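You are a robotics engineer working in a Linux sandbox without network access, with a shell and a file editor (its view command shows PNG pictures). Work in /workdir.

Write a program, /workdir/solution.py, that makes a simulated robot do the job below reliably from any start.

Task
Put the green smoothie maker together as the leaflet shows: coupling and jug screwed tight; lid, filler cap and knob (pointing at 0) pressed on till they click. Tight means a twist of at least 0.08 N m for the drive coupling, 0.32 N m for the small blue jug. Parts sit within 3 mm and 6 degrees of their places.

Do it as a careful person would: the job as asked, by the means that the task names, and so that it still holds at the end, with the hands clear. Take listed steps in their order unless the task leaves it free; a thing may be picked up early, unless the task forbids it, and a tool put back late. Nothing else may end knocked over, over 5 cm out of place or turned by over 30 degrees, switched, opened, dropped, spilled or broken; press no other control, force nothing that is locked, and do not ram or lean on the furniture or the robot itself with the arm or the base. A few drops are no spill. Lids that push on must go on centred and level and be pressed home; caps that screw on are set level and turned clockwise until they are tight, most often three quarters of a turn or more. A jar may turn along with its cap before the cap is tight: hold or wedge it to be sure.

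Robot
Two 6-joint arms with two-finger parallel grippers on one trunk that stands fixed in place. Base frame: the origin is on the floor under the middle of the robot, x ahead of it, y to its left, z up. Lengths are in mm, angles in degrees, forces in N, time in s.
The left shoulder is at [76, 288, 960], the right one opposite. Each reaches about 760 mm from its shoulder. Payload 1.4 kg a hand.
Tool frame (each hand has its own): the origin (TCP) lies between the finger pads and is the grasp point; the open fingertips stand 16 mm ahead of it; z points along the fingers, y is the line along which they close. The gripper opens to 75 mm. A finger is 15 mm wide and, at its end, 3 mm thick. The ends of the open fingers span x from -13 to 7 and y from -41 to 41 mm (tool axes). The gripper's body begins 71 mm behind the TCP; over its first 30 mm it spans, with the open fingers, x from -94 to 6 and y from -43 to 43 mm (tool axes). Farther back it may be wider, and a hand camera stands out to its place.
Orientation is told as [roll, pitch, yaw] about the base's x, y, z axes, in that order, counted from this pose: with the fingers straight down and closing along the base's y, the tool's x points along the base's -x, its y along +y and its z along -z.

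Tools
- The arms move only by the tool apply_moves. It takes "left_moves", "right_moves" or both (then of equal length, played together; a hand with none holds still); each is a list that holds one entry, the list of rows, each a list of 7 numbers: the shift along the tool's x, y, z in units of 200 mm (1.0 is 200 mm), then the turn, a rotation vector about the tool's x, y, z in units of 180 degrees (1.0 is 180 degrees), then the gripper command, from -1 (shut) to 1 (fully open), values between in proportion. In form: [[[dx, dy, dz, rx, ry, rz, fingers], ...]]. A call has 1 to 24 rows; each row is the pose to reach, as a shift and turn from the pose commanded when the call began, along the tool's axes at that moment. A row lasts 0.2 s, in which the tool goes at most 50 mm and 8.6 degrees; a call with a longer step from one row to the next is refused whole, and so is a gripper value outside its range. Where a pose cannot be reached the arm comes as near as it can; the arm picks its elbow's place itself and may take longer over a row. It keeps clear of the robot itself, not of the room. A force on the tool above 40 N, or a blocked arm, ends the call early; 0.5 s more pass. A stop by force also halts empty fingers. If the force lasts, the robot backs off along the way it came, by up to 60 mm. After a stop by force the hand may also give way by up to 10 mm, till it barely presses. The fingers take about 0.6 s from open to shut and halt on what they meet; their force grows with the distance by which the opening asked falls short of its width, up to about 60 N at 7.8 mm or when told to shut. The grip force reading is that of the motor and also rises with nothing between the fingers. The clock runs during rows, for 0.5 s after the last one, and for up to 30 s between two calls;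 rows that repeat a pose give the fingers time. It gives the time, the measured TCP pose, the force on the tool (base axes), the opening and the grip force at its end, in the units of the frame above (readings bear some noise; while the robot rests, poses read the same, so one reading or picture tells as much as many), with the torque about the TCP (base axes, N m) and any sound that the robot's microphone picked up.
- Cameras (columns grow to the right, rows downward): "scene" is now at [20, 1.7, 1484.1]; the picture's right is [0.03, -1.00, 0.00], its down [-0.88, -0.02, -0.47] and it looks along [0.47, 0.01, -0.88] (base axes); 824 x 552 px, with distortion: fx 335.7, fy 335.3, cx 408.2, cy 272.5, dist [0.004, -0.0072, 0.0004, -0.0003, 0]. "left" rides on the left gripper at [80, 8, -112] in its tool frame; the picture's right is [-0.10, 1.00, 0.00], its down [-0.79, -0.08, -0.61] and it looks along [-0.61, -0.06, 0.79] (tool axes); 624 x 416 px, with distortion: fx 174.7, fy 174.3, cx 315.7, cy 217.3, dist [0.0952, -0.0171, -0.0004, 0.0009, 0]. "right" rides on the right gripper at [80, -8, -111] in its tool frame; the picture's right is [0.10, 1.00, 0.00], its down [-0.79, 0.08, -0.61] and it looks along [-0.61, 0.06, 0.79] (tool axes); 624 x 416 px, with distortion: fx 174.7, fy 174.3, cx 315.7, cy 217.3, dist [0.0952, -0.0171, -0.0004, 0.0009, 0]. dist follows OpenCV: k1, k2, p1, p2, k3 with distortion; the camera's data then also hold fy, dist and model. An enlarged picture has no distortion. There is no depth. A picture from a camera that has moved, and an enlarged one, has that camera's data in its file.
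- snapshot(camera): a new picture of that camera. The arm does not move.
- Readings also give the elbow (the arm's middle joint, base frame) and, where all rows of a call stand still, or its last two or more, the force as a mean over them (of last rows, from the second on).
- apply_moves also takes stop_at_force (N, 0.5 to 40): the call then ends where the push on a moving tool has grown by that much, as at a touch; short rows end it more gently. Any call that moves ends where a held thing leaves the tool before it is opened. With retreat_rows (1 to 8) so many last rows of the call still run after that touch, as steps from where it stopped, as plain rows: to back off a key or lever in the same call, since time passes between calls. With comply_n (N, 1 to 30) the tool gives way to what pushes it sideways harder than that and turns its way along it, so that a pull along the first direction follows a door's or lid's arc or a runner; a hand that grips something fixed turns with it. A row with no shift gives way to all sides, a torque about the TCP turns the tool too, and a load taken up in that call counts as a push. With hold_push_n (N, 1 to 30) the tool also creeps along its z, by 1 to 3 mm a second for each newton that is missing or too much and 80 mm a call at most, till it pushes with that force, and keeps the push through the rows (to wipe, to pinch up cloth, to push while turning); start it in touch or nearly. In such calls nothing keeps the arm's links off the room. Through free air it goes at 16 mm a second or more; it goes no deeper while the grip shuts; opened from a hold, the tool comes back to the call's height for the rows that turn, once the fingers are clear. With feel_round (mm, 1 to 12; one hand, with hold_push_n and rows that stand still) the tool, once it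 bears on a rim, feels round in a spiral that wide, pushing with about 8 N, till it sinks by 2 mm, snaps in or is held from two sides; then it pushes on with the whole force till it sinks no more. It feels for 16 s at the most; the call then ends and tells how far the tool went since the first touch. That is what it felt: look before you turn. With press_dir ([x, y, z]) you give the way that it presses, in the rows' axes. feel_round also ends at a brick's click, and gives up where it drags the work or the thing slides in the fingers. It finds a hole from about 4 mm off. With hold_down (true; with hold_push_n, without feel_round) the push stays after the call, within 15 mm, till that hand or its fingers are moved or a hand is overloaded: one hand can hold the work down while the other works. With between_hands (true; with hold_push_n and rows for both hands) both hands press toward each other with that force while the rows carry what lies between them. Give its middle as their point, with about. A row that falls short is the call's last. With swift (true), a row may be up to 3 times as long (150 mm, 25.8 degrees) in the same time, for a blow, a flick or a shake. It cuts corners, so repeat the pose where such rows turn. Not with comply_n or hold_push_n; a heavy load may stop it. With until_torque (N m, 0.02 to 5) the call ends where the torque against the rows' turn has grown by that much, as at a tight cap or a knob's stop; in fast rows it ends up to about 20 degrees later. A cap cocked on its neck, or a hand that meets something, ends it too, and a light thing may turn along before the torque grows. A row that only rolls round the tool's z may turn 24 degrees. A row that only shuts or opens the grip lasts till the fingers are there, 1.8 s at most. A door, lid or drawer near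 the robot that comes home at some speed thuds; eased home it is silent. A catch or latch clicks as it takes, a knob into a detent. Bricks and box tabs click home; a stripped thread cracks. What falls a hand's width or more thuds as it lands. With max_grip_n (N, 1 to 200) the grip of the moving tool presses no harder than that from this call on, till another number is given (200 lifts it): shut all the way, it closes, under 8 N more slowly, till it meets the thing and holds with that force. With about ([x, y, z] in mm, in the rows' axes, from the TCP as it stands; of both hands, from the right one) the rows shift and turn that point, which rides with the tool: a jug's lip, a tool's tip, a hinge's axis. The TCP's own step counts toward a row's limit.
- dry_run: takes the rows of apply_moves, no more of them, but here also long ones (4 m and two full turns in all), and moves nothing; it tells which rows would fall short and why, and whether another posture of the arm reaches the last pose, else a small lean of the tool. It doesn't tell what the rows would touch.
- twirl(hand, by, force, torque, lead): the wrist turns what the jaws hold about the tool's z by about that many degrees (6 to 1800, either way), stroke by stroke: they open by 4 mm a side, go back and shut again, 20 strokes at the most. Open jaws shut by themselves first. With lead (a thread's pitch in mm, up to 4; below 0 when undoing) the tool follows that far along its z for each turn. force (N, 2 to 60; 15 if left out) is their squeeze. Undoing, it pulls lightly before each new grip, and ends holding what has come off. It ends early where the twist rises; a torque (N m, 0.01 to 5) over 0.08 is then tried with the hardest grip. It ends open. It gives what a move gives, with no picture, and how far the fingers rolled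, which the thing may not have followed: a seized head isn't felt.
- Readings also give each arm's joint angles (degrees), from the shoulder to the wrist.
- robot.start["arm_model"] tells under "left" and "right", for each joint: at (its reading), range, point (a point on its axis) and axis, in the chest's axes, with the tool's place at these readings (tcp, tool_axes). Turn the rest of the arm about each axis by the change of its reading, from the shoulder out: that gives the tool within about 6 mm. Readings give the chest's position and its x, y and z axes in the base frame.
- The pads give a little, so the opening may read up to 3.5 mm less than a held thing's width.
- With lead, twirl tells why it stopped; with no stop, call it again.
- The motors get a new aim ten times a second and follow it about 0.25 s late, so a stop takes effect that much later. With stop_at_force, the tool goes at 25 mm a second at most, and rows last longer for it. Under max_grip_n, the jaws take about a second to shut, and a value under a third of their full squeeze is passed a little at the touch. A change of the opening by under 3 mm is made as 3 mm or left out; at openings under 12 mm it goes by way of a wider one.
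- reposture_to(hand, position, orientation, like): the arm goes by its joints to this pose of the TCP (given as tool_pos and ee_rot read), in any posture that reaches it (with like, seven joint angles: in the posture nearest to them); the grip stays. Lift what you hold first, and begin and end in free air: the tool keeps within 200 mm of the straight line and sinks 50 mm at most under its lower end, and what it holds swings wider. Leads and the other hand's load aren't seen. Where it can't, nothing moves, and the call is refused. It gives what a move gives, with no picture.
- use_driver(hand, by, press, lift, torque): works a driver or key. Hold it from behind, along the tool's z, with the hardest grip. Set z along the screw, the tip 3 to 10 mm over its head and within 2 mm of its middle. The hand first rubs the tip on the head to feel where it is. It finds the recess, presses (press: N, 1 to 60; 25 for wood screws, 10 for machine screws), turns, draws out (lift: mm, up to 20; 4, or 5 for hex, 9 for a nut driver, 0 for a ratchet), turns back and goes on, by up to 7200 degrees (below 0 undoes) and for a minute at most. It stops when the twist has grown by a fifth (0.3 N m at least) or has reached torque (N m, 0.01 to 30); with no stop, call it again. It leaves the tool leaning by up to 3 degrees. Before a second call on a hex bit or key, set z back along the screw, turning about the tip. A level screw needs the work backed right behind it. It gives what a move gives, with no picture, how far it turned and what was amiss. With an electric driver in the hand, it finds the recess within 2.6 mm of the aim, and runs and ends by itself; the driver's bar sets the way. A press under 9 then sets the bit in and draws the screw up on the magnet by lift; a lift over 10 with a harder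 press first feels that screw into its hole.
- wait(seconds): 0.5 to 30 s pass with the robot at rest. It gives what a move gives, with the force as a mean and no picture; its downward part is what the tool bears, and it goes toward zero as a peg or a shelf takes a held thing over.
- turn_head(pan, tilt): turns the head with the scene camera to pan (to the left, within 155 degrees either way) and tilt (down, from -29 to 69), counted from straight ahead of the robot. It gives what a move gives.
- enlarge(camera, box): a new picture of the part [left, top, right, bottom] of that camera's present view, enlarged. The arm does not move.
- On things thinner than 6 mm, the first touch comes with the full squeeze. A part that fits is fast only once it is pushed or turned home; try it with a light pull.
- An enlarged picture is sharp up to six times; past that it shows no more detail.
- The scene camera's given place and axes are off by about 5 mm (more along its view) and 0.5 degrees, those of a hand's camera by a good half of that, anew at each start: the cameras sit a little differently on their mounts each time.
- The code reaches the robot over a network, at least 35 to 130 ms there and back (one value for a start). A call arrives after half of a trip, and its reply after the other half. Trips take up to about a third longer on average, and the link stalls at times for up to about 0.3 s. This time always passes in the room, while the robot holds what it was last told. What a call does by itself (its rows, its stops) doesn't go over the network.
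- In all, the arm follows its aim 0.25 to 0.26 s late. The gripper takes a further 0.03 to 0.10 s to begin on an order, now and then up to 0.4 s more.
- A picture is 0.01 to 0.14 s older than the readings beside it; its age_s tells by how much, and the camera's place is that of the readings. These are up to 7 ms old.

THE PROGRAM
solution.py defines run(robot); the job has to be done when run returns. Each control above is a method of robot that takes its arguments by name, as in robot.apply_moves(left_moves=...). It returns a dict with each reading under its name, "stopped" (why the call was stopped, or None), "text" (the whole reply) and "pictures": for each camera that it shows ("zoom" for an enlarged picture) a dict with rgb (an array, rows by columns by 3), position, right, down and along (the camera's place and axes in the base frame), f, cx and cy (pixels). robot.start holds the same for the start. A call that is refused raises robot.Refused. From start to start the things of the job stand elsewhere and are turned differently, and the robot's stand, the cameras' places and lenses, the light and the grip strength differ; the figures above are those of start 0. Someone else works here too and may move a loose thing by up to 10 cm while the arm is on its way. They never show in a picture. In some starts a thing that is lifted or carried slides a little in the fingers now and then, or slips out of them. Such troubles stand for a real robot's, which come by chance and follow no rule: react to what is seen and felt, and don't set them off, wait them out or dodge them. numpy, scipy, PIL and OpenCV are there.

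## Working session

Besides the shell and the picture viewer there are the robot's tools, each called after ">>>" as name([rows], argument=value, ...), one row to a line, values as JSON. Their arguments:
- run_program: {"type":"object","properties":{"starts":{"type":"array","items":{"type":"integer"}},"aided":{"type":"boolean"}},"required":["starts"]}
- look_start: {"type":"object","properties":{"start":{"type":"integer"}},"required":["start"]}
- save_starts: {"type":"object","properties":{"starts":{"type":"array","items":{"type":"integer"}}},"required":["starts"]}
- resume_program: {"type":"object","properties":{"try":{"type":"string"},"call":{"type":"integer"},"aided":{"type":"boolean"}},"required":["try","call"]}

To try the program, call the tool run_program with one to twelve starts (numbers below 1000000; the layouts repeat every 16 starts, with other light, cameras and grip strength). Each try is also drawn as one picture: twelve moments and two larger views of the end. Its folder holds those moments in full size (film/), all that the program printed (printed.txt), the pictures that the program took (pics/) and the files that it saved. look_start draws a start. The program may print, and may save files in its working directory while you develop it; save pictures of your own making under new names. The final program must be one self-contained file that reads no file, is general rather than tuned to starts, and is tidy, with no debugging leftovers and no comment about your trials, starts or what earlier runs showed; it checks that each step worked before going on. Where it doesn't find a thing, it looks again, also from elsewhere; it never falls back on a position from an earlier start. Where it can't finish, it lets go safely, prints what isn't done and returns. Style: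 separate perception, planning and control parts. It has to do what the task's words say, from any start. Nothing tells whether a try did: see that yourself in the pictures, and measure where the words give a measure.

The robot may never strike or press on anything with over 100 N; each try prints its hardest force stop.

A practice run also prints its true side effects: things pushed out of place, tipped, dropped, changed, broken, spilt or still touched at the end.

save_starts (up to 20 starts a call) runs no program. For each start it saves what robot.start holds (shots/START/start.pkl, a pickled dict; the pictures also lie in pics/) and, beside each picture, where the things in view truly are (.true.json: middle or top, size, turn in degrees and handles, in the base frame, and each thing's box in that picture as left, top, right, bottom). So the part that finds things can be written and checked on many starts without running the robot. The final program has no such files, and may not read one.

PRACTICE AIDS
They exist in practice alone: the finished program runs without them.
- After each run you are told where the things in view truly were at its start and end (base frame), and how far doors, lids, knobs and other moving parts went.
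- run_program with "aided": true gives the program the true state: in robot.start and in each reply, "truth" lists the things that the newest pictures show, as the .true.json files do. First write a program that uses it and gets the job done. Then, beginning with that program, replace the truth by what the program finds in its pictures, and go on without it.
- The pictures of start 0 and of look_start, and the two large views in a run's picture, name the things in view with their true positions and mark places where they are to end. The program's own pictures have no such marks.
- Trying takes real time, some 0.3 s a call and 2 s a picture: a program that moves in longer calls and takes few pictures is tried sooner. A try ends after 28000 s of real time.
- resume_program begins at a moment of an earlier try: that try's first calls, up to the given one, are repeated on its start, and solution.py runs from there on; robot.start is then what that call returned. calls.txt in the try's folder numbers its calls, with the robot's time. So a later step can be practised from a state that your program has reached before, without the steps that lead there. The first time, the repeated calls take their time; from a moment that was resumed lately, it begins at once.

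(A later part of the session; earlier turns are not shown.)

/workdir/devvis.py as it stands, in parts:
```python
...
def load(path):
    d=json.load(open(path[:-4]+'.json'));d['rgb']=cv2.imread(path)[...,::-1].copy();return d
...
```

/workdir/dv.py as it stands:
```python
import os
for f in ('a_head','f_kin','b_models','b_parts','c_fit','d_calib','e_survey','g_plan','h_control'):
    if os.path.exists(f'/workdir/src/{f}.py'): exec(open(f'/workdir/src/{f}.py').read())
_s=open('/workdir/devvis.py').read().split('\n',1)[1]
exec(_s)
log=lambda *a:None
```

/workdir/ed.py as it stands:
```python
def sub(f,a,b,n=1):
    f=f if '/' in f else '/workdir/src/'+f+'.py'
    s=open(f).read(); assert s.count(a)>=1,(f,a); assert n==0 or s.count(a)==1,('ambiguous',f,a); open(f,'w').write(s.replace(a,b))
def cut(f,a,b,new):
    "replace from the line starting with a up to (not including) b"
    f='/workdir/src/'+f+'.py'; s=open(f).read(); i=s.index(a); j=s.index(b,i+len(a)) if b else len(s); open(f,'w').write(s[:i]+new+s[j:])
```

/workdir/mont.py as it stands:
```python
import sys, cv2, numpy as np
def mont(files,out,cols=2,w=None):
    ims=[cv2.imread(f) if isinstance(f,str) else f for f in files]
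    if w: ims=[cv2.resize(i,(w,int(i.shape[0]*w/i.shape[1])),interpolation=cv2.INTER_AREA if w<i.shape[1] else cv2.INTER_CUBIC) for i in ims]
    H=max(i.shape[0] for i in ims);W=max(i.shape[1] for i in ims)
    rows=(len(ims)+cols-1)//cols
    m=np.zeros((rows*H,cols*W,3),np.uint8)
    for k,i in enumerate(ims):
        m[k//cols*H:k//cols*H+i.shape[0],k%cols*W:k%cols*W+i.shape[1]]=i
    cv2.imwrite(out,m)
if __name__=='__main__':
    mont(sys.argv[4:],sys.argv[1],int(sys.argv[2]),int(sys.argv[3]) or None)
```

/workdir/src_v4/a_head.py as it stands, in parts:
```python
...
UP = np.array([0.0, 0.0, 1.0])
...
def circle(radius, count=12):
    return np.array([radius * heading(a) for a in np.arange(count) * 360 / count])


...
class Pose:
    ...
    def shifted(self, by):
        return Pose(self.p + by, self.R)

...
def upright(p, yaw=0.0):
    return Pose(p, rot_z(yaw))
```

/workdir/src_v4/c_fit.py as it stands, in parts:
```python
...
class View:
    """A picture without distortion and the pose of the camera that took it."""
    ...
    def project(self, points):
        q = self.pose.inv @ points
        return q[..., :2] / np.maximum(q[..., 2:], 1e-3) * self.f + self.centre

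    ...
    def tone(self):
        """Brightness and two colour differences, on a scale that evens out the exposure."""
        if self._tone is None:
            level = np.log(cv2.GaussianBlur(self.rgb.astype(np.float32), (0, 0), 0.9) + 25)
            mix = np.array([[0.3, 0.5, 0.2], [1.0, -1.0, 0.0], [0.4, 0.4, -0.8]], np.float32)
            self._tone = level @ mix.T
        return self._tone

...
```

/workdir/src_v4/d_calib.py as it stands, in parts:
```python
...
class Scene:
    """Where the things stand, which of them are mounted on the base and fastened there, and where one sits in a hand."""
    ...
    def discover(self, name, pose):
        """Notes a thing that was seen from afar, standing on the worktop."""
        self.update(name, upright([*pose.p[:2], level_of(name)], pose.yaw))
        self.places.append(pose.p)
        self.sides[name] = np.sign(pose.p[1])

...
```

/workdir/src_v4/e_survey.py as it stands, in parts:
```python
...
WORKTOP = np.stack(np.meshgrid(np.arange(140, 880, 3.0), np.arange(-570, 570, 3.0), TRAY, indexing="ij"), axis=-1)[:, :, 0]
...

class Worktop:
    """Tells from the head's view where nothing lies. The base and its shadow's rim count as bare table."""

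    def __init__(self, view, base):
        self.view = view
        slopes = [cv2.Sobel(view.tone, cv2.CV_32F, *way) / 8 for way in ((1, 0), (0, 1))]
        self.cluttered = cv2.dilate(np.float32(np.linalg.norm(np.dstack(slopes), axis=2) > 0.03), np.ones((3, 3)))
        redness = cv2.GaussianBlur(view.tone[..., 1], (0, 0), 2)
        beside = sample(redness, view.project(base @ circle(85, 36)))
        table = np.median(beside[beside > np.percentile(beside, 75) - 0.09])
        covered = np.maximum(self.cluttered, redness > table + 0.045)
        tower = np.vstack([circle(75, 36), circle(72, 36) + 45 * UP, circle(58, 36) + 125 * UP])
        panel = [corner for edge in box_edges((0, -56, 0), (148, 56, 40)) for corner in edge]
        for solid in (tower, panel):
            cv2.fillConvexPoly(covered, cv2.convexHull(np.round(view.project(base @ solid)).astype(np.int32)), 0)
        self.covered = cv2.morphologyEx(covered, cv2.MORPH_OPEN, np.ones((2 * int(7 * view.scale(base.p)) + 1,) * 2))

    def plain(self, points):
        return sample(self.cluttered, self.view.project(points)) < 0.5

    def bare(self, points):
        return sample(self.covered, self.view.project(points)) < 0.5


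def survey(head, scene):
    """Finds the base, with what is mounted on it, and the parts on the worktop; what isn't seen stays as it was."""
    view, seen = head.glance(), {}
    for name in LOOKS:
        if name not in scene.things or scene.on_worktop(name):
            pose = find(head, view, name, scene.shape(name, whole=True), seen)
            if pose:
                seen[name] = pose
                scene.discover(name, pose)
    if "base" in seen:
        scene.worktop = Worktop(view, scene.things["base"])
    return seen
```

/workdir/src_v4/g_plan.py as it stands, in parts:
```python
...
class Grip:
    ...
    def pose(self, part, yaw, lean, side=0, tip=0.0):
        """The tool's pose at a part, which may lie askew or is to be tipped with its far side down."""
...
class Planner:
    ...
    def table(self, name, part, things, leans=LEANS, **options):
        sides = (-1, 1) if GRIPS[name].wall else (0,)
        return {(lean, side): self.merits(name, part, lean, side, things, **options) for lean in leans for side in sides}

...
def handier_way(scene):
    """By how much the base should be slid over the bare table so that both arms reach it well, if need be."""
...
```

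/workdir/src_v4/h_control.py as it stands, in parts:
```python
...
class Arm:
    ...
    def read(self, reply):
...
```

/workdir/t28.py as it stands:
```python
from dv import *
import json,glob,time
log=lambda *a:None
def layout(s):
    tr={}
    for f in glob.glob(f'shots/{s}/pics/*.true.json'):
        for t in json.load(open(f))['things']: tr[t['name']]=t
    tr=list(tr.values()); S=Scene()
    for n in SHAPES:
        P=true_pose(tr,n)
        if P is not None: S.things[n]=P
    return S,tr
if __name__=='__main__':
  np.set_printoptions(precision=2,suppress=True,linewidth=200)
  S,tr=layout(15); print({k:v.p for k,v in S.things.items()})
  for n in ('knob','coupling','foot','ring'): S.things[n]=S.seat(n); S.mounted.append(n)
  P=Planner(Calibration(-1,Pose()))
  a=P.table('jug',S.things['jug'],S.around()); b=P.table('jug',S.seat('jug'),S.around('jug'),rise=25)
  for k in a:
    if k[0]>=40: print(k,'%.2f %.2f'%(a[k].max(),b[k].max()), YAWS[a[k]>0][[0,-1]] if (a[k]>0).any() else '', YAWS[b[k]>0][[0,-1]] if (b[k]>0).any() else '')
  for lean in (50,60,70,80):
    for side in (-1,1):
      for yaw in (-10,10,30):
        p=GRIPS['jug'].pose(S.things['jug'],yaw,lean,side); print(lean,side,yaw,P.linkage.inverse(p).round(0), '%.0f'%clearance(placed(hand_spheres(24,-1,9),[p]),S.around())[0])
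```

```bash
cd /workdir && ls runs/024_start119/dbg | grep ring | tr '\n' ' '; echo; ls runs/024_start114/dbg | grep _ring | grep jpg | tr '\n' ' '; grep -n -A12 "^held ring .572.6" runs/024_start119/log.txt | cut -c1-200; grep -B7 -m1 "^look ring .577.3" runs/024_start119/log.txt | cut -c1-200
```

```text
005_findring.jpg 005_findring.pkl 071_findring.jpg 071_findring.pkl 121_ring.jpg 121_ring.pkl 122_ring.jpg 122_ring.pkl 123_ring.jpg 123_ring.pkl 124_ring.jpg 124_ring.pkl 129_findring.jpg 129_findring.pkl 130_ring.jpg 130_ring.pkl 131_ring.jpg 131_ring.pkl 132_ring.jpg 132_ring.pkl 133_ring.jpg 133_ring.pkl 138_findring.jpg 138_findring.pkl 139_findring.jpg 139_findring.pkl 140_findring.jpg 140_findring.pkl 141_findring.jpg 141_findring.pkl 142_findring.jpg 142_findring.pkl 143_findring.jpg 143_findring.pkl 144_findring.jpg 144_findring.pkl 145_ring.jpg 145_ring.pkl 146_ring.jpg 146_ring.pkl 151_findring.jpg 151_findring.pkl 152_findring.jpg 152_findring.pkl 153_findring.jpg 153_findring.pkl 154_findring.jpg 154_findring.pkl 155_findring.jpg 155_findring.pkl 156_findring.jpg 156_findring.pkl 157_findring.jpg 157_findring.pkl 158_findring.jpg 158_findring.pkl 159_findring.jpg 159_findring.pkl 160_findring.jpg 160_findring.pkl 165_findring.jpg 165_findring.pkl 166_findring.jpg 166_findring.pkl 167_findring.jpg 167_findring.pkl 168_findring.jpg 168_findring.pkl 169_findring.jpg 169_findring.pkl 170_findring.jpg 170_findring.pkl 171_findring.jpg 171_findring.pkl 172_findring.jpg 172_findring.pkl 177_findring.jpg 177_findring.pkl 178_findring.jpg 178_findring.pkl 179_findring.jpg 179_findring.pkl 180_findring.jpg 180_findring.pkl 181_findring.jpg 181_findring.pkl 182_findring.jpg 182_findring.pkl 183_findring.jpg 183_findring.pkl 184_findring.jpg 184_findring.pkl 185_findring.jpg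 185_findring.pkl 190_findring.jpg 190_findring.pkl 191_findring.jpg 191_findring.pkl 192_findring.jpg 192_findring.pkl 193_findring.jpg 193_findring.pkl 194_findring.jpg 194_findring.pkl 195_findring.jpg 195_findring.pkl 196_findring.jpg 196_findring.pkl 197_findring.jpg 197_findring.pkl 202_findring.jpg 202_findring.pkl 203_findring.jpg 203_findring.pkl 204_findring.jpg 204_findring.pkl 205_findring.jpg 205_findring.pkl 206_findring.jpg 206_findring.pkl 207_findring.jpg 207_findring.pkl 208_findring.jpg 208_findring.pkl 209_findring.jpg 209_findring.pkl 210_findring.jpg 210_findring.pkl 211_findring.jpg 211_findring.pkl 
134_ring.jpg 135_ring.jpg 136_ring.jpg 137_ring.jpg 139_ring.jpg 143_ring.jpg 147_ring.jpg 149_ring.jpg 151_ring.jpg 157_ring.jpg 158_ring.jpg 159_ring.jpg 160_ring.jpg 162_ring.jpg 167_ring.jpg 172_ring.jpg 174_ring.jpg 176_ring.jpg 649:held ring [572.6 181.9 774.3] yaw -0.0 tilt 1.9 q 0.84 261 moved [ 0.1 -0.  -0.1] true ring [572. 181. 773.] yaw -95.0 tilt 2
650-  #497 t582.5 apply  l rows 13 p[578.7 191.6 892.2] F[-2.3 -0.1 -0.4] T[-0.03, 0.01, -0.04] w0.0/42 stopped in row 6 (left hand): the held thing left the tool; the commanded pose is now the measur
651-TROUBLE ring stopped in row 6 (left hand): the held thing left the tool
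652-  #498 t583.5 apply  l rows 1 p[578.8 191.7 892.1] F[-0.5 -0.6  0.7] T[0.03, 0.0, 0.03] w23.9/0 
653-  #499 t588.1 apply  l rows 20 p[228.3 432.  999.2] F[0.8 0.7 0.4] T[0.03, -0.04, 0.03] w23.9/0 
654-  #500 t589.2 turn_ {'pan': 0, 'tilt': 57} 
655-find base [470.  12.] [525.2  -5.3 741. ] yaw 170.4 tilt 0.2 q 0.91 true base [524.1  -5.6 740. ] yaw 171.0 tilt 0
656-find jug [ 620. -345.] [ 572.1 -306.2  744.1] yaw -88.5 tilt 0.2 q 0.87 true jug [ 569.6 -304.5  744. ] yaw -89.0 tilt 0
657-find lid [ 479. -198.] [ 477.8 -193.1  746. ] yaw 0.3 tilt 0.4 q 0.92 true lid [ 477. -194.  744.] yaw -89.0 tilt 0
658-find cap [ 455. -357.] [ 456.6 -357.9  743.2] yaw -2.9 tilt 0.2 q 1.00 true cap [ 455. -357.  744.] yaw -89.0 tilt 0
659-find ring [581. 195.] [576.7 192.1 751.7] yaw 0.0 tilt 0.2 q 0.46 true ring [575. 193. 742.] yaw -99.0 tilt 14
660-  #508 t597.0 apply  l rows 15 p[283.7 187.8 932.6] F[-0.8  0.  -0.7] T[0.03, 0.02, -0.01] w74.9/0 
661-  #510 t599.5 apply  l rows 8 p[358.1 342.4 960.3] F[ 1.1  0.1 -0.5] T[-0.01, 0.0, -0.01] w74.9/0 
  #464 t546.3 apply  l rows 1 p[578.3 199.7 771.2] F[ 0.4 -0.4  0.2] T[0.04, 0.02, -0.03] w24.3/0 
  #465 t547.1 apply  l rows 1 p[577.9 196.8 770.6] F[-0.7  0.6 -0.9] T[-0.01, 0.0, 0.0] w24.3/0 
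  #466 t547.9 apply  l rows 1 p[579.6 199.9 770.5] F[-1.4 -0.1  0.9] T[0.02, 0.01, 0.02] w24.3/1 
  #467 t548.7 apply  l rows 1 p[578.5 197.7 770.3] F[-1.2  0.7 -0.2] T[0.01, -0.03, 0.02] w24.3/0 
  #468 t549.5 apply  l rows 1 p[579.1 198.9 770.9] F[-1.2 -0.2  0.5] T[0.01, -0.03, 0.03] w24.3/0 
reach ring [0.8 0.1 0.6]
  #469 t551.5 apply {'max_grip_n': 15} l rows 1 p[579.9 199.4 771.7] F[-0.6 -0.5 -0.4] T[0.0, 0.0, 0.02] w0.0/43 
look ring [577.3 174.1 752.6] yaw 0.0 tilt 0.7 q 0.29 229 moved [3.6 1.4 1. ] true ring [572. 179. 745.] yaw -97.0 tilt 18
```

```bash
cd /workdir && python3 mont.py /tmp/m.png 4 440 runs/024_start119/dbg/{122,123,131,132,133,145}_ring.jpg runs/024_start114/dbg/{136,143,147,149,158,172}_ring.jpg
```

```text
(no output)
```

View /tmp/m.png

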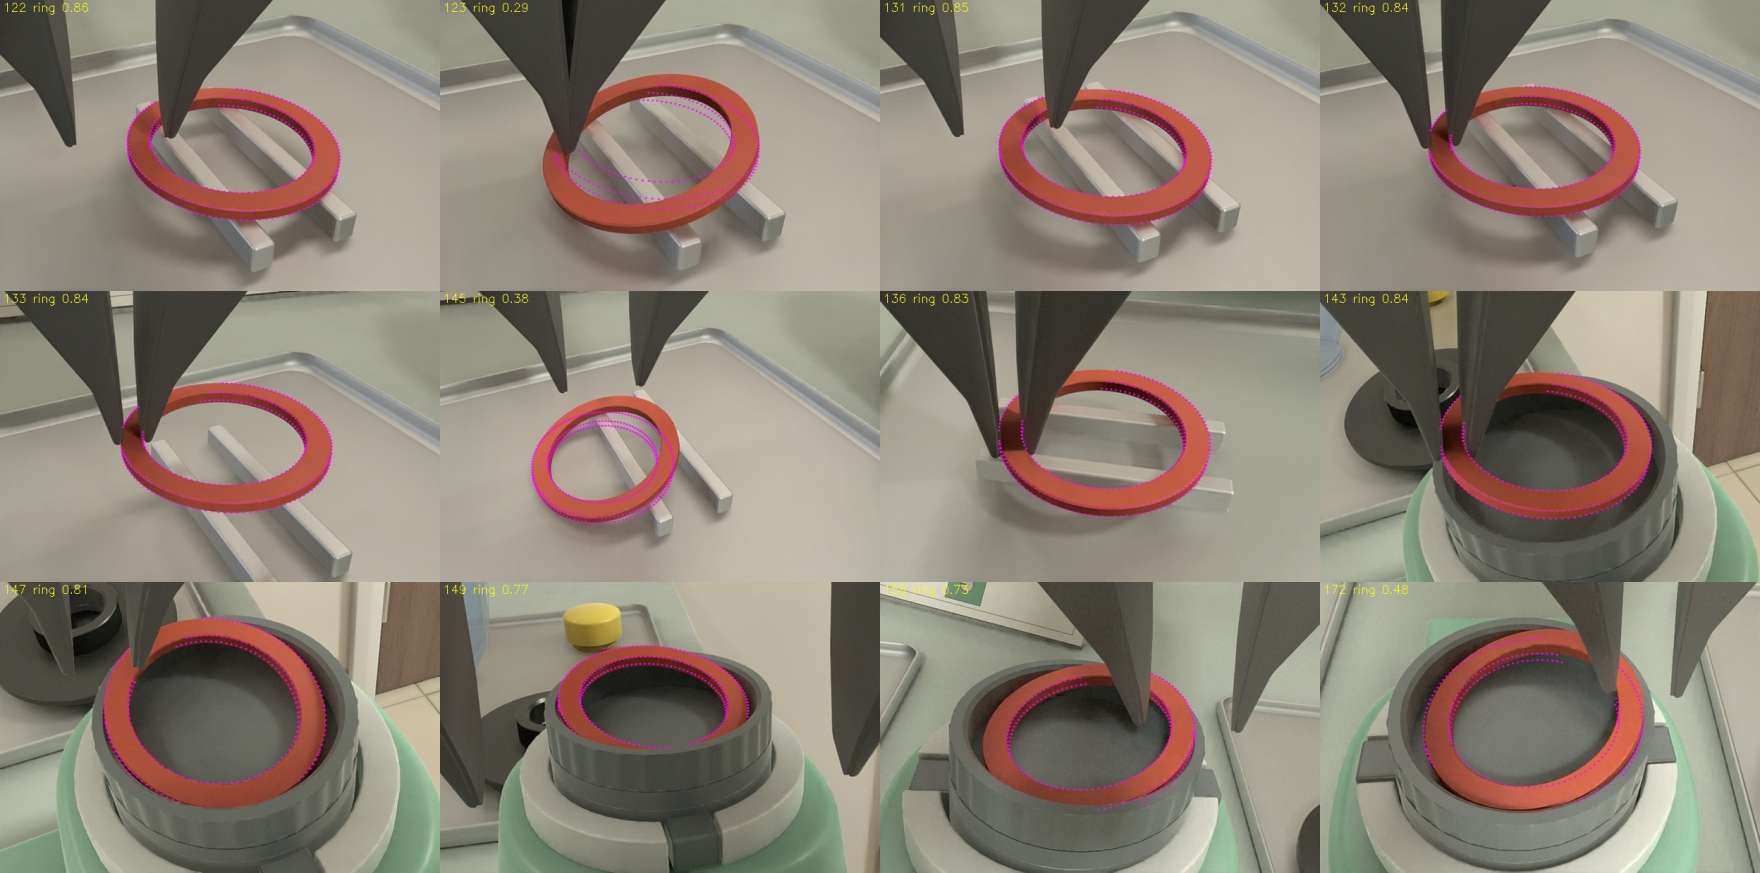

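```bash
cd /workdir && awk '/^DONE knob/{f=1} f&&/^(find coup|TROUBLE|plan|look coup|reach)/{print}' runs/024_start117/log.txt | cut -c1-150 | head -14; grep -A3 -m1 "^reach coupling" runs/024_start117/log.txt | cut -c1-200; echo; grep -E "^(find base|plan|TROUBLE|reach|look base|cal)" runs/024_start121/log.txt | cut -c1-150 | head -24;  echo; grep -E "^(find (base|knob)|TROUBLE|look knob)" runs/024_start114/log.txt | cut -c1-150 | head -16
```

```text
plan (np.float64(0.6924131688775237), (np.int64(-25), np.int64(40), 0), np.float64(163.77728845845525))
look coupling [504.   96.1 770.4] yaw -0.0 tilt 0.6 q 0.49 115 moved [20.  16.4 26.4] true coupling [553. 145. 744.] yaw -88.0 tilt 0
look coupling [478.8 112.1 778. ] yaw -0.0 tilt 6.2 q 0.63 129 moved [-5.3 32.4 34. ] true coupling [553. 145. 744.] yaw -88.0 tilt 0
plan (np.float64(0.6961694987234726), (np.int64(-25), np.int64(40), 0), np.float64(163.77087888814765))
look coupling [478.6 123.6 800. ] yaw 0.1 tilt 7.0 q 0.60 147 moved [-0.2 11.4 22. ] true coupling [553. 145. 744.] yaw -88.0 tilt 0
look coupling [479.8 123.  801. ] yaw -0.0 tilt 6.6 q 0.65 146 moved [ 1.  10.9 23. ] true coupling [553. 145. 744.] yaw -88.0 tilt 0
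plan (np.float64(0.6961638082138051), (np.int64(-25), np.int64(40), 0), np.float64(163.7558826033498))
look coupling [456.4 139.2 804.7] yaw -0.0 tilt 3.2 q 0.69 147 moved [-23.4  16.2   3.8] true coupling [553. 145. 744.] yaw -88.0 tilt 0
look coupling [456.3 139.2 804.7] yaw -0.0 tilt 3.1 q 0.69 147 moved [-23.5  16.2   3.8] true coupling [553. 145. 744.] yaw -88.0 tilt 0
look coupling [451.9 143.5 805.8] yaw -0.0 tilt 2.6 q 0.75 146 moved [-4.4  4.3  1. ] true coupling [553. 145. 744.] yaw -88.0 tilt 0
reach coupling [0.8 0.3 0.4]
TROUBLE coupling the fingers have missed the coupling
plan (np.float64(0.7342925013977402), (np.int64(-20), np.int64(40), 0), np.float64(157.89958924897212))
look coupling [440.8 140.8 816.7] yaw -0.0 tilt 2.8 q 0.74 146 moved [-11.1  -2.7  11. ] true coupling [553. 145. 744.] yaw -88.0 tilt 0
reach coupling [0.8 0.3 0.4]
  #156 t175.2 apply {'max_grip_n': 200} l rows 1 p[453.5 150.2 811.8] F[-0.7 -1.  -0.1] T[0.01, -0.04, 0.01] w0.0/46 
TROUBLE coupling the fingers have missed the coupling
  #157 t176.3 apply  l rows 1 p[453.5 150.3 811.8] F[-0.7 -0.2 -0.4] T[0.0, -0.01, -0.02] w23.9/0 

find base [524. -69.] [545.1 -64.5 730.1] yaw 4.9 tilt 0.6 q 0.96 true base [546.6 -72.1 740. ] yaw 5.0 tilt 0
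look base [548.3 -74.8 736.2] yaw 3.7 tilt 0.5 q 0.90 480 moved [  3.3 -10.3  -3.8] true base [546.6 -72.1 740. ] yaw 5.0 tilt 0
cal [ 0.1  0.3 -0.3 -0.6  0.1 -0.1 -0.   0.1 -0.   1.1] [548.9 -72.1 740. ] yaw 4.1 tilt 0.0 [0.4]
look base [549.1 -75.3 739.1] yaw 4.3 tilt 0.6 q 0.90 561 moved [ 0.2 -3.2 -0.9] true base [546.6 -72.1 740. ] yaw 5.0 tilt 0
cal [ 0.1  0.   0.7 -1.3  1.  -1.2 -0.  -0.  -0.   1.9] [548.3 -71.3 740. ] yaw 5.5 tilt 0.0 [0.8 0.8]
look base [548.8 -69.9 741. ] yaw 5.6 tilt 0.3 q 0.96 652 moved [0.6 1.3 1. ] true base [546.6 -72.1 740. ] yaw 5.0 tilt 0
cal [ 0.1  0.8  0.4 -1.7  0.9 -1.1 -0.2  0.  -0.   1.7] [548.6 -70.  740. ] yaw 5.5 tilt 0.0 [0.9 1.2 0.9]
look base [548.6 -69.  739.9] yaw 5.2 tilt 0.2 q 0.95 466 moved [ 0.   1.  -0.1] true base [546.6 -72.1 740. ] yaw 5.0 tilt 0
cal [ 0.1  0.8  0.3 -1.5  0.9 -1.3 -0.2 -0.1 -0.   2. ] [548.5 -69.9 740. ] yaw 5.6 tilt 0.0 [0.9 1.2 1.  0.8]
look base [548.3 -69.4 742.5] yaw 5.4 tilt 0.3 q 0.88 448 moved [-0.2  0.4  2.5] true base [546.6 -72.1 740. ] yaw 5.0 tilt 0
cal [ 0.1  0.5  0.3 -1.1  0.9 -1.4 -0.2 -0.1 -0.   1.7] [548.2 -70.2 740. ] yaw 5.6 tilt 0.0 [1.  1.7 1.1 0.8 2.7]
look base [547.4 -70.7 739.1] yaw 5.7 tilt 0.1 q 0.93 621 moved [-0.7 -0.5 -0.9] true base [546.6 -72.1 740. ] yaw 5.0 tilt 0
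look base [547.1 -70.4 739.3] yaw 5.6 tilt 0.1 q 0.92 560 moved [-0.3  0.3  0.2] true base [546.6 -72.1 740. ] yaw 5.0 tilt 0
reach base [-0.3 -1.5  1.2]
look base [546.9 -70.8 739.7] yaw 5.8 tilt 0.1 q 0.88 501 moved [-0.2 -0.3  0.4] true base [546.6 -72.1 740. ] yaw 5.0 tilt 0
look base [535.4 -34.5 740.1] yaw 6.6 tilt 0.1 q 0.96 653 moved [1.7 0.2 0.4] true base [533.7 -35.7 740. ] yaw 6.0 tilt 0
cal [ 0.1  0.6  0.3 -1.2  0.9 -1.3 -0.2 -0.2 -0.   1.8] [535.2 -34.3 740. ] yaw 6.6 tilt 0.0 [1.  1.7 1.1 0.8 2.6 0.4]
look base [535.6 -33.5 740.7] yaw 6.4 tilt 0.1 q 0.94 459 moved [0.3 0.8 0.7] true base [533.7 -35.7 740. ] yaw 6.0 tilt 0
cal [ 0.1  0.7  0.3 -1.2  1.  -1.4 -0.2 -0.2 -0.   1.8] [535.4 -33.9 740. ] yaw 6.5 tilt 0.0 [1.1 1.7 1.3 1.1 2.5 0.7 1. ]
look base [534.  -20.5 727.2] yaw 5.6 tilt 3.4 q 0.95 584 moved [ -1.3  13.4 -12.8] true base [533.7 -35.7 740. ] yaw 6.0 tilt 0
cal [ 0.1 -0.5 -0.6 -2.  -1.1 -1.2  0.   0.  -0.   1.1] [534.  -35.3 740. ] yaw 6.0 tilt 0.0 [0.3]
look base [532.3 -33.6 740.9] yaw 5.7 tilt 0.2 q 0.92 611 moved [-1.7  1.7  0.9] true base [533.7 -35.7 740. ] yaw 6.0 tilt 0
cal [ 0.1  0.1  0.3 -3.6 -1.2 -1.1  0.   0.1 -0.   0.9] [534.7 -36.7 740. ] yaw 5.7 tilt 0.0 [0.8 0.6]
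look base [535.6 -37.4 741.2] yaw 5.7 tilt 0.1 q 0.98 437 moved [ 0.9 -0.7  1.2] true base [533.7 -35.7 740. ] yaw 6.0 tilt 0

find base [428. -33.] [432.3 -19.2 741.8] yaw 49.0 tilt 0.3 q 0.96 true base [434.7 -20.8 740. ] yaw 49.0 tilt 0
find knob [587. 441.] [558.9 420.2 744.4] yaw -1.7 tilt 0.1 q 0.00 true knob [210. 117. 744.] yaw 56.0 tilt 0
find knob [212. 126.] [205.9 119.  745.8] yaw 55.3 tilt 0.1 q 0.95 true knob [210. 117. 744.] yaw 56.0 tilt 0
TROUBLE knob the base is not where it was
find base [395. -78.] [391.1 -72.  742.4] yaw 50.0 tilt 0.3 q 0.98 true base [394.2 -73.2 740. ] yaw 50.0 tilt 0
find knob [212. 126.] [205.9 119.  745.7] yaw 55.4 tilt 0.1 q 0.95 true knob [210. 117. 744.] yaw 56.0 tilt 0
look knob [205.8 114.5 744.1] yaw 56.6 tilt 0.1 q 0.81 103 moved [-0.1 -4.5  0.1] true knob [210. 117. 744.] yaw 56.0 tilt 0
look knob [205.4 114.3 744.6] yaw 54.7 tilt 0.1 q 0.88 103 moved [-0.5 -0.2  0.6] true knob [210. 117. 744.] yaw 56.0 tilt 0
look knob [205.1 115.5 746.9] yaw 55.9 tilt 0.0 q 0.80 103 moved [-0.3  1.2  2.2] true knob [209. 117. 744.] yaw 56.0 tilt 0
look knob [457.9  -1.1 776. ] yaw 57.3 tilt 0.9 q 0.98 128 moved [ 0.3 -0.4  0.8] true knob [455.  -1. 776.] yaw 56.0 tilt 0
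look knob [456.8  -2.4 775.5] yaw 56.1 tilt 0.6 q 1.00 116 moved [-1.  -1.3 -0.4] true knob [455.  -1. 776.] yaw 56.0 tilt 0
look knob [456.3  -2.5 775.4] yaw 56.2 tilt 0.7 q 0.99 111 moved [-0.5 -0.1 -0.1] true knob [455.  -1. 776.] yaw 56.0 tilt 0
look knob [455.6  -0.8 776.6] yaw 55.0 tilt 1.0 q 0.92 89 moved [-0.6  1.7  1.2] true knob [454.  -1. 777.] yaw 54.0 tilt 2
look knob [456.3  -1.  776.3] yaw -10.7 tilt 1.6 q 0.96 129 moved [-0.7  0.7  0.6] true knob [454.  -1. 776.] yaw -11.0 tilt 0
look knob [454.9  -2.9 776.7] yaw -10.0 tilt 1.3 q 0.95 61 moved [-1.4 -1.9  0.4] true knob [454.  -1. 776.] yaw -11.0 tilt 0
look knob [454.9  -2.9 776.7] yaw -10.0 tilt 1.3 q 0.00 0 moved [0. 0. 0.] true knob [455.  -1. 776.] yaw -11.0 tilt 0
```

```bash
cd /workdir && grep -E "^(stroke|plan|TROUBLE|look knob|examine|gauge|press)" runs/024_start114/log.txt | cut -c1-140 | sed -n '6,50p' | grep -v "^gauge\|^press" | head -32; ls runs/024_start114/dbg | grep _knob.jpg | tr '\n' ' '
cat > t40.py <<'EOF'
from t28 import *
import sys,re
np.set_printoptions(precision=1,suppress=True,linewidth=200)
def scene_run(d,k=0):
    f=sorted(glob.glob(d+'/pics/*_zoom.png'))[0]; v=View(load(f)); S=Scene()
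    for l in open(d+'/log.txt'):
        if l.startswith('look'): break
        if l.startswith('find'):
            n=l.split()[1]; p=np.array([float(x) for x in re.findall(r'\[(.*?)\]',l)[1].split()]); q=float(l.split(' q ')[1].split()[0]); yaw=float(l.split('yaw')[1].split()[0])
            if q>0.6: S.discover(n,upright(p,yaw))
    S.worktop=Worktop(v,S.things['base']); return S,v
if __name__=='__main__':
  ims=[]
  for d in sys.argv[1:]:
    S,v=scene_run('runs/'+d); w=handier_way(S); b=S.things['base']; print(d,b.p,w)
    im=v.rgb[...,::-1].copy(); W=WORKTOP.reshape(-1,3)-4*UP; W=W[np.linalg.norm(W-b.p,axis=1)<260]
    for u in v.project(W[~S.worktop.bare(W)]).astype(int): cv2.circle(im,tuple(u),0,(255,0,255),-1)
    for P,c in ((b,(0,255,255)),(b.shifted(w if w is not None else 0),(255,0,0))):
        for u in v.project(P@np.vstack([circle(63,40),[(135,y,0) for y in range(-44,45,4)]])).astype(int): cv2.circle(im,tuple(u),1,c,-1)
    u=v.project(b.p).astype(int); ims.append(cv2.resize(np.pad(im,((200,200),(300,300),(0,0)))[u[1]+80:u[1]+380,u[0]+140:u[0]+460],None,fx=2,fy=2))
  cv2.imwrite('/tmp/m.png',np.hstack(ims))
EOF
python3 t40.py 024_start121 024_start117
```

```text
look knob [457.9  -1.1 776. ] yaw 57.3 tilt 0.9 q 0.98 128 moved [ 0.3 -0.4  0.8] true knob [455.  -1. 776.] yaw 56.0 tilt 0
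examine knob [ 0.5 -0.1  0.8] yaw 97.0 tilt 0.9 knob [455.  -1. 776.] yaw 56.0 tilt 0 base [394.2 -73.2 740. ] yaw 50.0 tilt 0
stroke plan knob (np.float64(112.19695452251449), (np.int64(65), np.int64(5), 0))
look knob [456.8  -2.4 775.5] yaw 56.1 tilt 0.6 q 1.00 116 moved [-1.  -1.3 -0.4] true knob [455.  -1. 776.] yaw 56.0 tilt 0
look knob [456.3  -2.5 775.4] yaw 56.2 tilt 0.7 q 0.99 111 moved [-0.5 -0.1 -0.1] true knob [455.  -1. 776.] yaw 56.0 tilt 0
look knob [455.6  -0.8 776.6] yaw 55.0 tilt 1.0 q 0.92 89 moved [-0.6  1.7  1.2] true knob [454.  -1. 777.] yaw 54.0 tilt 2
look knob [456.3  -1.  776.3] yaw -10.7 tilt 1.6 q 0.96 129 moved [-0.7  0.7  0.6] true knob [454.  -1. 776.] yaw -11.0 tilt 0
examine knob [-0.5 -0.1  1.4] yaw 28.9 tilt 1.5 knob [454.  -1. 776.] yaw -11.0 tilt 0 base [394.2 -73.2 740. ] yaw 50.0 tilt 0
stroke plan knob (np.float64(92.72831656022652), (np.int64(50), np.int64(15), 0))
look knob [454.9  -2.9 776.7] yaw -10.0 tilt 1.3 q 0.95 61 moved [-1.4 -1.9  0.4] true knob [454.  -1. 776.] yaw -11.0 tilt 0
look knob [454.9  -2.9 776.7] yaw -10.0 tilt 1.3 q 0.00 0 moved [0. 0. 0.] true knob [455.  -1. 776.] yaw -11.0 tilt 0
look knob [454.9  -2.9 776.7] yaw -10.0 tilt 1.3 q 0.00 0 moved [0. 0. 0.] true knob [455.  -1. 776.] yaw -11.0 tilt 0
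TROUBLE knob the knob is not where it was
look knob [456.6  -1.4 775.5] yaw -10.7 tilt 1.9 q 0.97 129 moved [ 0.1 -0.9  0.2] true knob [455.  -1. 776.] yaw -11.0 tilt 0
examine knob [ 0.1 -0.7  1.6] yaw 28.7 tilt 1.8 knob [455.  -1. 776.] yaw -11.0 tilt 0 base [394.2 -73.2 740. ] yaw 50.0 tilt 0
stroke plan knob (np.float64(92.48424032506792), (np.int64(50), np.int64(15), 0))
look knob [456.3  -1.7 776.5] yaw -9.9 tilt 1.5 q 0.95 66 moved [-0.3 -0.3  1. ] true knob [455.  -1. 776.] yaw -11.0 tilt 0
look knob [456.3  -1.7 776.5] yaw -9.9 tilt 1.5 q 0.00 0 moved [0. 0. 0.] true knob [454.  -1. 776.] yaw -12.0 tilt 0
look knob [456.3  -1.7 776.5] yaw -9.9 tilt 1.5 q 0.00 0 moved [0. 0. 0.] true knob [454.  -1. 776.] yaw -12.0 tilt 0
TROUBLE knob the knob is not where it was
look knob [455.7  -1.3 775.8] yaw -11.5 tilt 1.9 q 0.96 129 moved [-0.6  0.4 -0.3] true knob [454.  -1. 776.] yaw -12.0 tilt 0
examine knob [-0.6 -0.8  1.3] yaw 28.0 tilt 1.8 knob [454.  -1. 776.] yaw -12.0 tilt 0 base [394.2 -73.2 740. ] yaw 50.0 tilt 0
stroke plan knob (np.float64(91.79605625661908), (np.int64(45), np.int64(5), 0))
look knob [455.9  -1.4 775.5] yaw -12.1 tilt 1.2 q 0.99 113 moved [ 0.1 -0.1 -0.3] true knob [454.  -1. 776.] yaw -12.0 tilt 0
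look knob [455.7  -1.5 775.4] yaw -12.3 tilt 0.9 q 1.00 105 moved [-0.1 -0.2 -0.1] true knob [454.  -1. 776.] yaw -12.0 tilt 0
look knob [457.    0.1 776.9] yaw -10.7 tilt 1.3 q 0.95 92 moved [1.3 1.6 1.5] true knob [455.  -1. 777.] yaw -12.0 tilt 1
look knob [456.4  -0.2 775.7] yaw -40.7 tilt 0.6 q 0.98 128 moved [0.6 0.1 0.2] true knob [454.  -1. 774.] yaw -40.0 tilt 0
examine knob [-0.2 -0.3  1.5] yaw -1.5 tilt 0.6 knob [454.  -1. 774.] yaw -40.0 tilt 0 base [394.2 -73.2 740. ] yaw 50.0 tilt 0
plan (np.float64(1.532302661327887), (np.int64(-40), np.int64(15), 0), np.float64(-60.875786909396226))
030_knob.jpg 031_knob.jpg 032_knob.jpg 033_knob.jpg 035_knob.jpg 037_knob.jpg 042_knob.jpg 044_knob.jpg 047_knob.jpg 048_knob.jpg 049_knob.jpg 050_knob.jpg 051_knob.jpg 054_knob.jpg 055_knob.jpg 056_knob.jpg 057_knob.jpg 066_knob.jpg 067_knob.jpg 068_knob.jpg 069_knob.jpg 078_knob.jpg 079_knob.jpg 080_knob.jpg 081_knob.jpg 082_knob.jpg 084_knob.jpg 087_knob.jpg 024_start121 [545.1 -64.5 740. ] [-8.7 26.6  0. ]
024_start117 [517.3 -98.3 740. ] None
```

View /tmp/m.png

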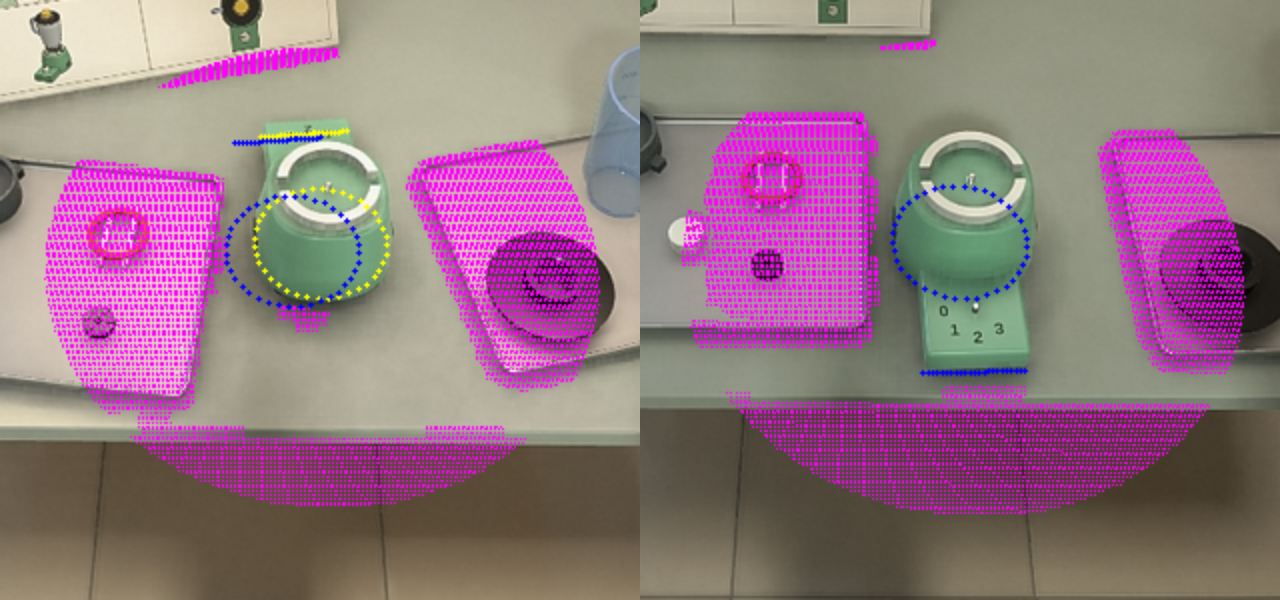

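```bash
cd /workdir && cat > /tmp/e3.py <<'EOF'
from ed import *
cut('e_survey','class Worktop:','        redness = cv2.GaussianBlur(view.tone[..., 1], (0, 0), 2)','''def steepness(tone):
    return np.linalg.norm(np.dstack([cv2.Sobel(tone, cv2.CV_32F, *way) / 8 for way in ((1, 0), (0, 1))]), axis=2)


class Worktop:
    """Tells from the head's view where nothing lies. The base and soft shadows count as bare table."""

    def __init__(self, view, base):
        self.view = view
        sharp = steepness(view.tone) - steepness(cv2.GaussianBlur(view.tone, (0, 0), 2.5))
        self.cluttered = cv2.morphologyEx(cv2.dilate(np.float32(sharp > 0.016), np.ones((3, 3))), cv2.MORPH_CLOSE, np.ones((5, 5)))
''')
sub('e_survey','''        scene.worktop = Worktop(view, scene.things["base"])''','''        view.pose = view.pose.shifted(scene.things["base"].p - seen["base"].p)
        scene.worktop = Worktop(view, scene.things["base"])''')
EOF
python3 /tmp/e3.py
cat > t40.py <<'EOF'
from t28 import *
import sys,re
np.set_printoptions(precision=1,suppress=True,linewidth=200)
def scene_run(d,last=False):
    S=Scene(); L=open(d+'/log.txt').read().split('\n'); idx=[i for i,l in enumerate(L) if 'turn_' in l]
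    calls=[l.split() for l in open(d+'/calls.txt')]
    for i in (idx if last else idx[:1]):
        n=int(L[i].split()[0][1:])
        for l in L[i+1:]:
            if not l.startswith('find'): break
            nm=l.split()[1]; p=np.array([float(x) for x in re.findall(r'\[(.*?)\]',l)[1].split()]); q=float(l.split(' q ')[1].split()[0]); yaw=float(l.split('yaw')[1].split()[0])
            if q>0.7 or q>.45 and nm=='jug':
                S.discover(nm,upright(p,yaw))
                if nm=='base': pb=p
    fs=sorted(glob.glob(d+'/pics/*_scene.png')); k=int(os.path.basename(fs[-1] if last else [f for f in fs if not os.path.basename(f).startswith('000')][0])[:3])
    f=[f for f in sorted(glob.glob(d+'/pics/*_zoom.png')) if int(os.path.basename(f).split('_')[0])>k][0]; v=View(load(f))
    v.pose=v.pose.shifted(S.things['base'].p-pb)
    S.worktop=Worktop(v,S.things['base']); return S,v
if __name__=='__main__':
  ims=[]
  for d in sorted(glob.glob('runs/024_*'))+sorted(glob.glob('runs/021_*')):
    S,v=scene_run(d); w=handier_way(S); b=S.things['base']; print(int(d.split('start')[1])%16,b.p[:2],None if w is None else (b.p+w)[:2],end=' | ')
    im=v.rgb[...,::-1].copy(); W=WORKTOP.reshape(-1,3)-4*UP; W=W[np.linalg.norm(W-b.p,axis=1)<260]
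    for u in v.project(W[~S.worktop.bare(W)]).astype(int): cv2.circle(im,tuple(u),0,(255,0,255),-1)
    for P,c in ((b.shifted(w if w is not None else 0),(255,0,0)),):
        for u in v.project(P@np.vstack([circle(63,40),[(135,y,0) for y in range(-44,45,4)]])).astype(int): cv2.circle(im,tuple(u),1,c,-1)
    u=v.project(b.p).astype(int); ims.append(np.pad(im,((200,200),(300,300),(0,0)))[u[1]+140:u[1]+370,u[0]+170:u[0]+430])
  cv2.imwrite('/tmp/m.png',np.vstack([np.hstack(ims[i:i+6]) for i in range(0,24,6)]))
EOF
ls runs/024_start115/pics | grep -c . ; ls runs/024_start115/pics | grep scene.png | tr '\n' ' '; python3 t40.py
```

```text
472
000_scene.png 005_scene.png 463_scene.png 471_scene.png 479_scene.png 487_scene.png 503_scene.png 511_scene.png 519_scene.png 527_scene.png 535_scene.png 543_scene.png 559_scene.png 567_scene.png 575_scene.png 583_scene.png 591_scene.png 0 [449.9   5.6] None | 1 [644.   -2.5] [512.   -2.5] | 2 [432.3 -19.2] None | 3 [401.1 -51.8] None | 4 [ 532.9 -119.2] [514.2 -98.4] | 5 [517.3 -98.3] None | 6 [539.6  -4.5] [459.8   1.1] | 7 [564.8 -21.7] [517.3  -0.5] | 8 [582.3  44.3] [517.6  -2.7] | 9 [545.1 -64.5] [425.9 -30.3] | 14 [543.6  25.9] [459.    1.6] | 15 [451.2 -22.1] None | Traceback (most recent call last):
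  File "/workdir/t40.py", line 22, in <module>
    S,v=scene_run(d); w=handier_way(S); b=S.things['base']; print(int(d.split('start')[1])%16,b.p[:2],None if w is None else (b.p+w)[:2],end=' | ')
        ~~~~~~~~~^^^
  File "/workdir/t40.py", line 11, in scene_run
    nm=l.split()[1]; p=np.array([float(x) for x in re.findall(r'\[(.*?)\]',l)[1].split()]); q=float(l.split(' q ')[1].split()[0]); yaw=float(l.split('yaw')[1].split()[0])
                                                                                                    ~~~~~~~~~~~~~~^^^
IndexError: list index out of range
```

View /tmp/m.png

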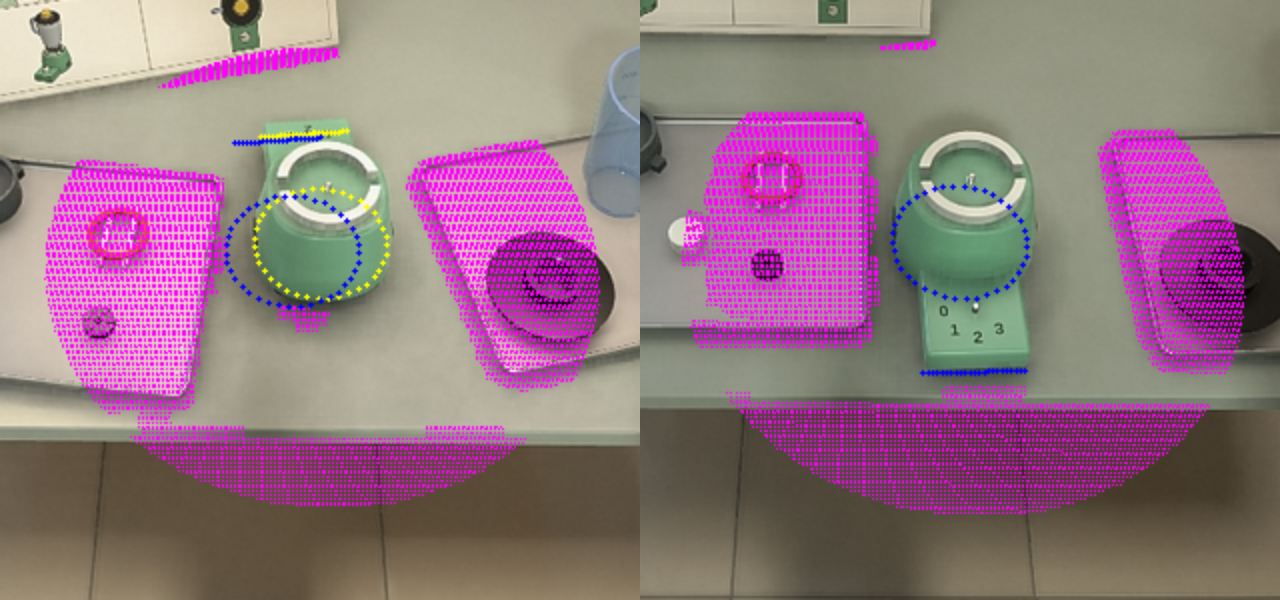

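```bash
cd /workdir && ls && wc -l src/*.py && cat build.sh
```

```text
__pycache__
base1.pkl
baseviews.pkl
build.sh
bundle.py
cal12.pkl
cal12b.pkl
dev.py
dev_run.py
devvis.py
dv.py
ed.py
exp1.py
exp2.py
exp3.py
exp4.py
exp5.py
exp6.py
exp7.py
exp8.py
exp_knob.py
exp_left.py
exp_pull.py
fails.py
glyphs.pkl
harness.py
ik.py
ims_base.pkl
ims_foot.pkl
ims_knob.pkl
kin.py
lg.sh
lv.sh
mont.py
pics
res1.pkl
runs
shapes0.py
shapes1.py
shots
solution.py
src
src_v1
src_v2
src_v3
src_v4
start0
t1.py
t10.py
t11.py
t12.py
t13.py
t14.py
t15.py
t16.py
t17.py
t18.py
t19.py
t2.py
t20.py
t21.py
t22.py
t23.py
t24.py
t25.py
t26.py
t27.py
t28.py
t29.py
t3.py
t30.py
t31.py
t32.py
t33.py
t34.py
t35.py
t36.py
t37.py
t38.py
t39.py
t4.py
t40.py
t5.py
t6.py
t7.py
t8.py
t9.py
vis0.py
which.py
   109 src/a_head.py
   148 src/b_models.py
    82 src/b_parts.py
   221 src/c_fit.py
   234 src/d_calib.py
   119 src/e_survey.py
    69 src/f_kin.py
   291 src/g_plan.py
   219 src/h_control.py
   366 src/i_hand.py
   181 src/j_job.py
  2039 total
#!/bin/bash
# build.sh [extra dev files...] -> solution.py
cd /workdir
cat $(for f in a_head f_kin b_models b_parts c_fit d_calib e_survey g_plan h_control i_hand j_job; do [ -f src/$f.py ] && echo src/$f.py; done) "$@" > solution.py
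python3 -c "import solution" && echo built $(wc -l < solution.py)
```

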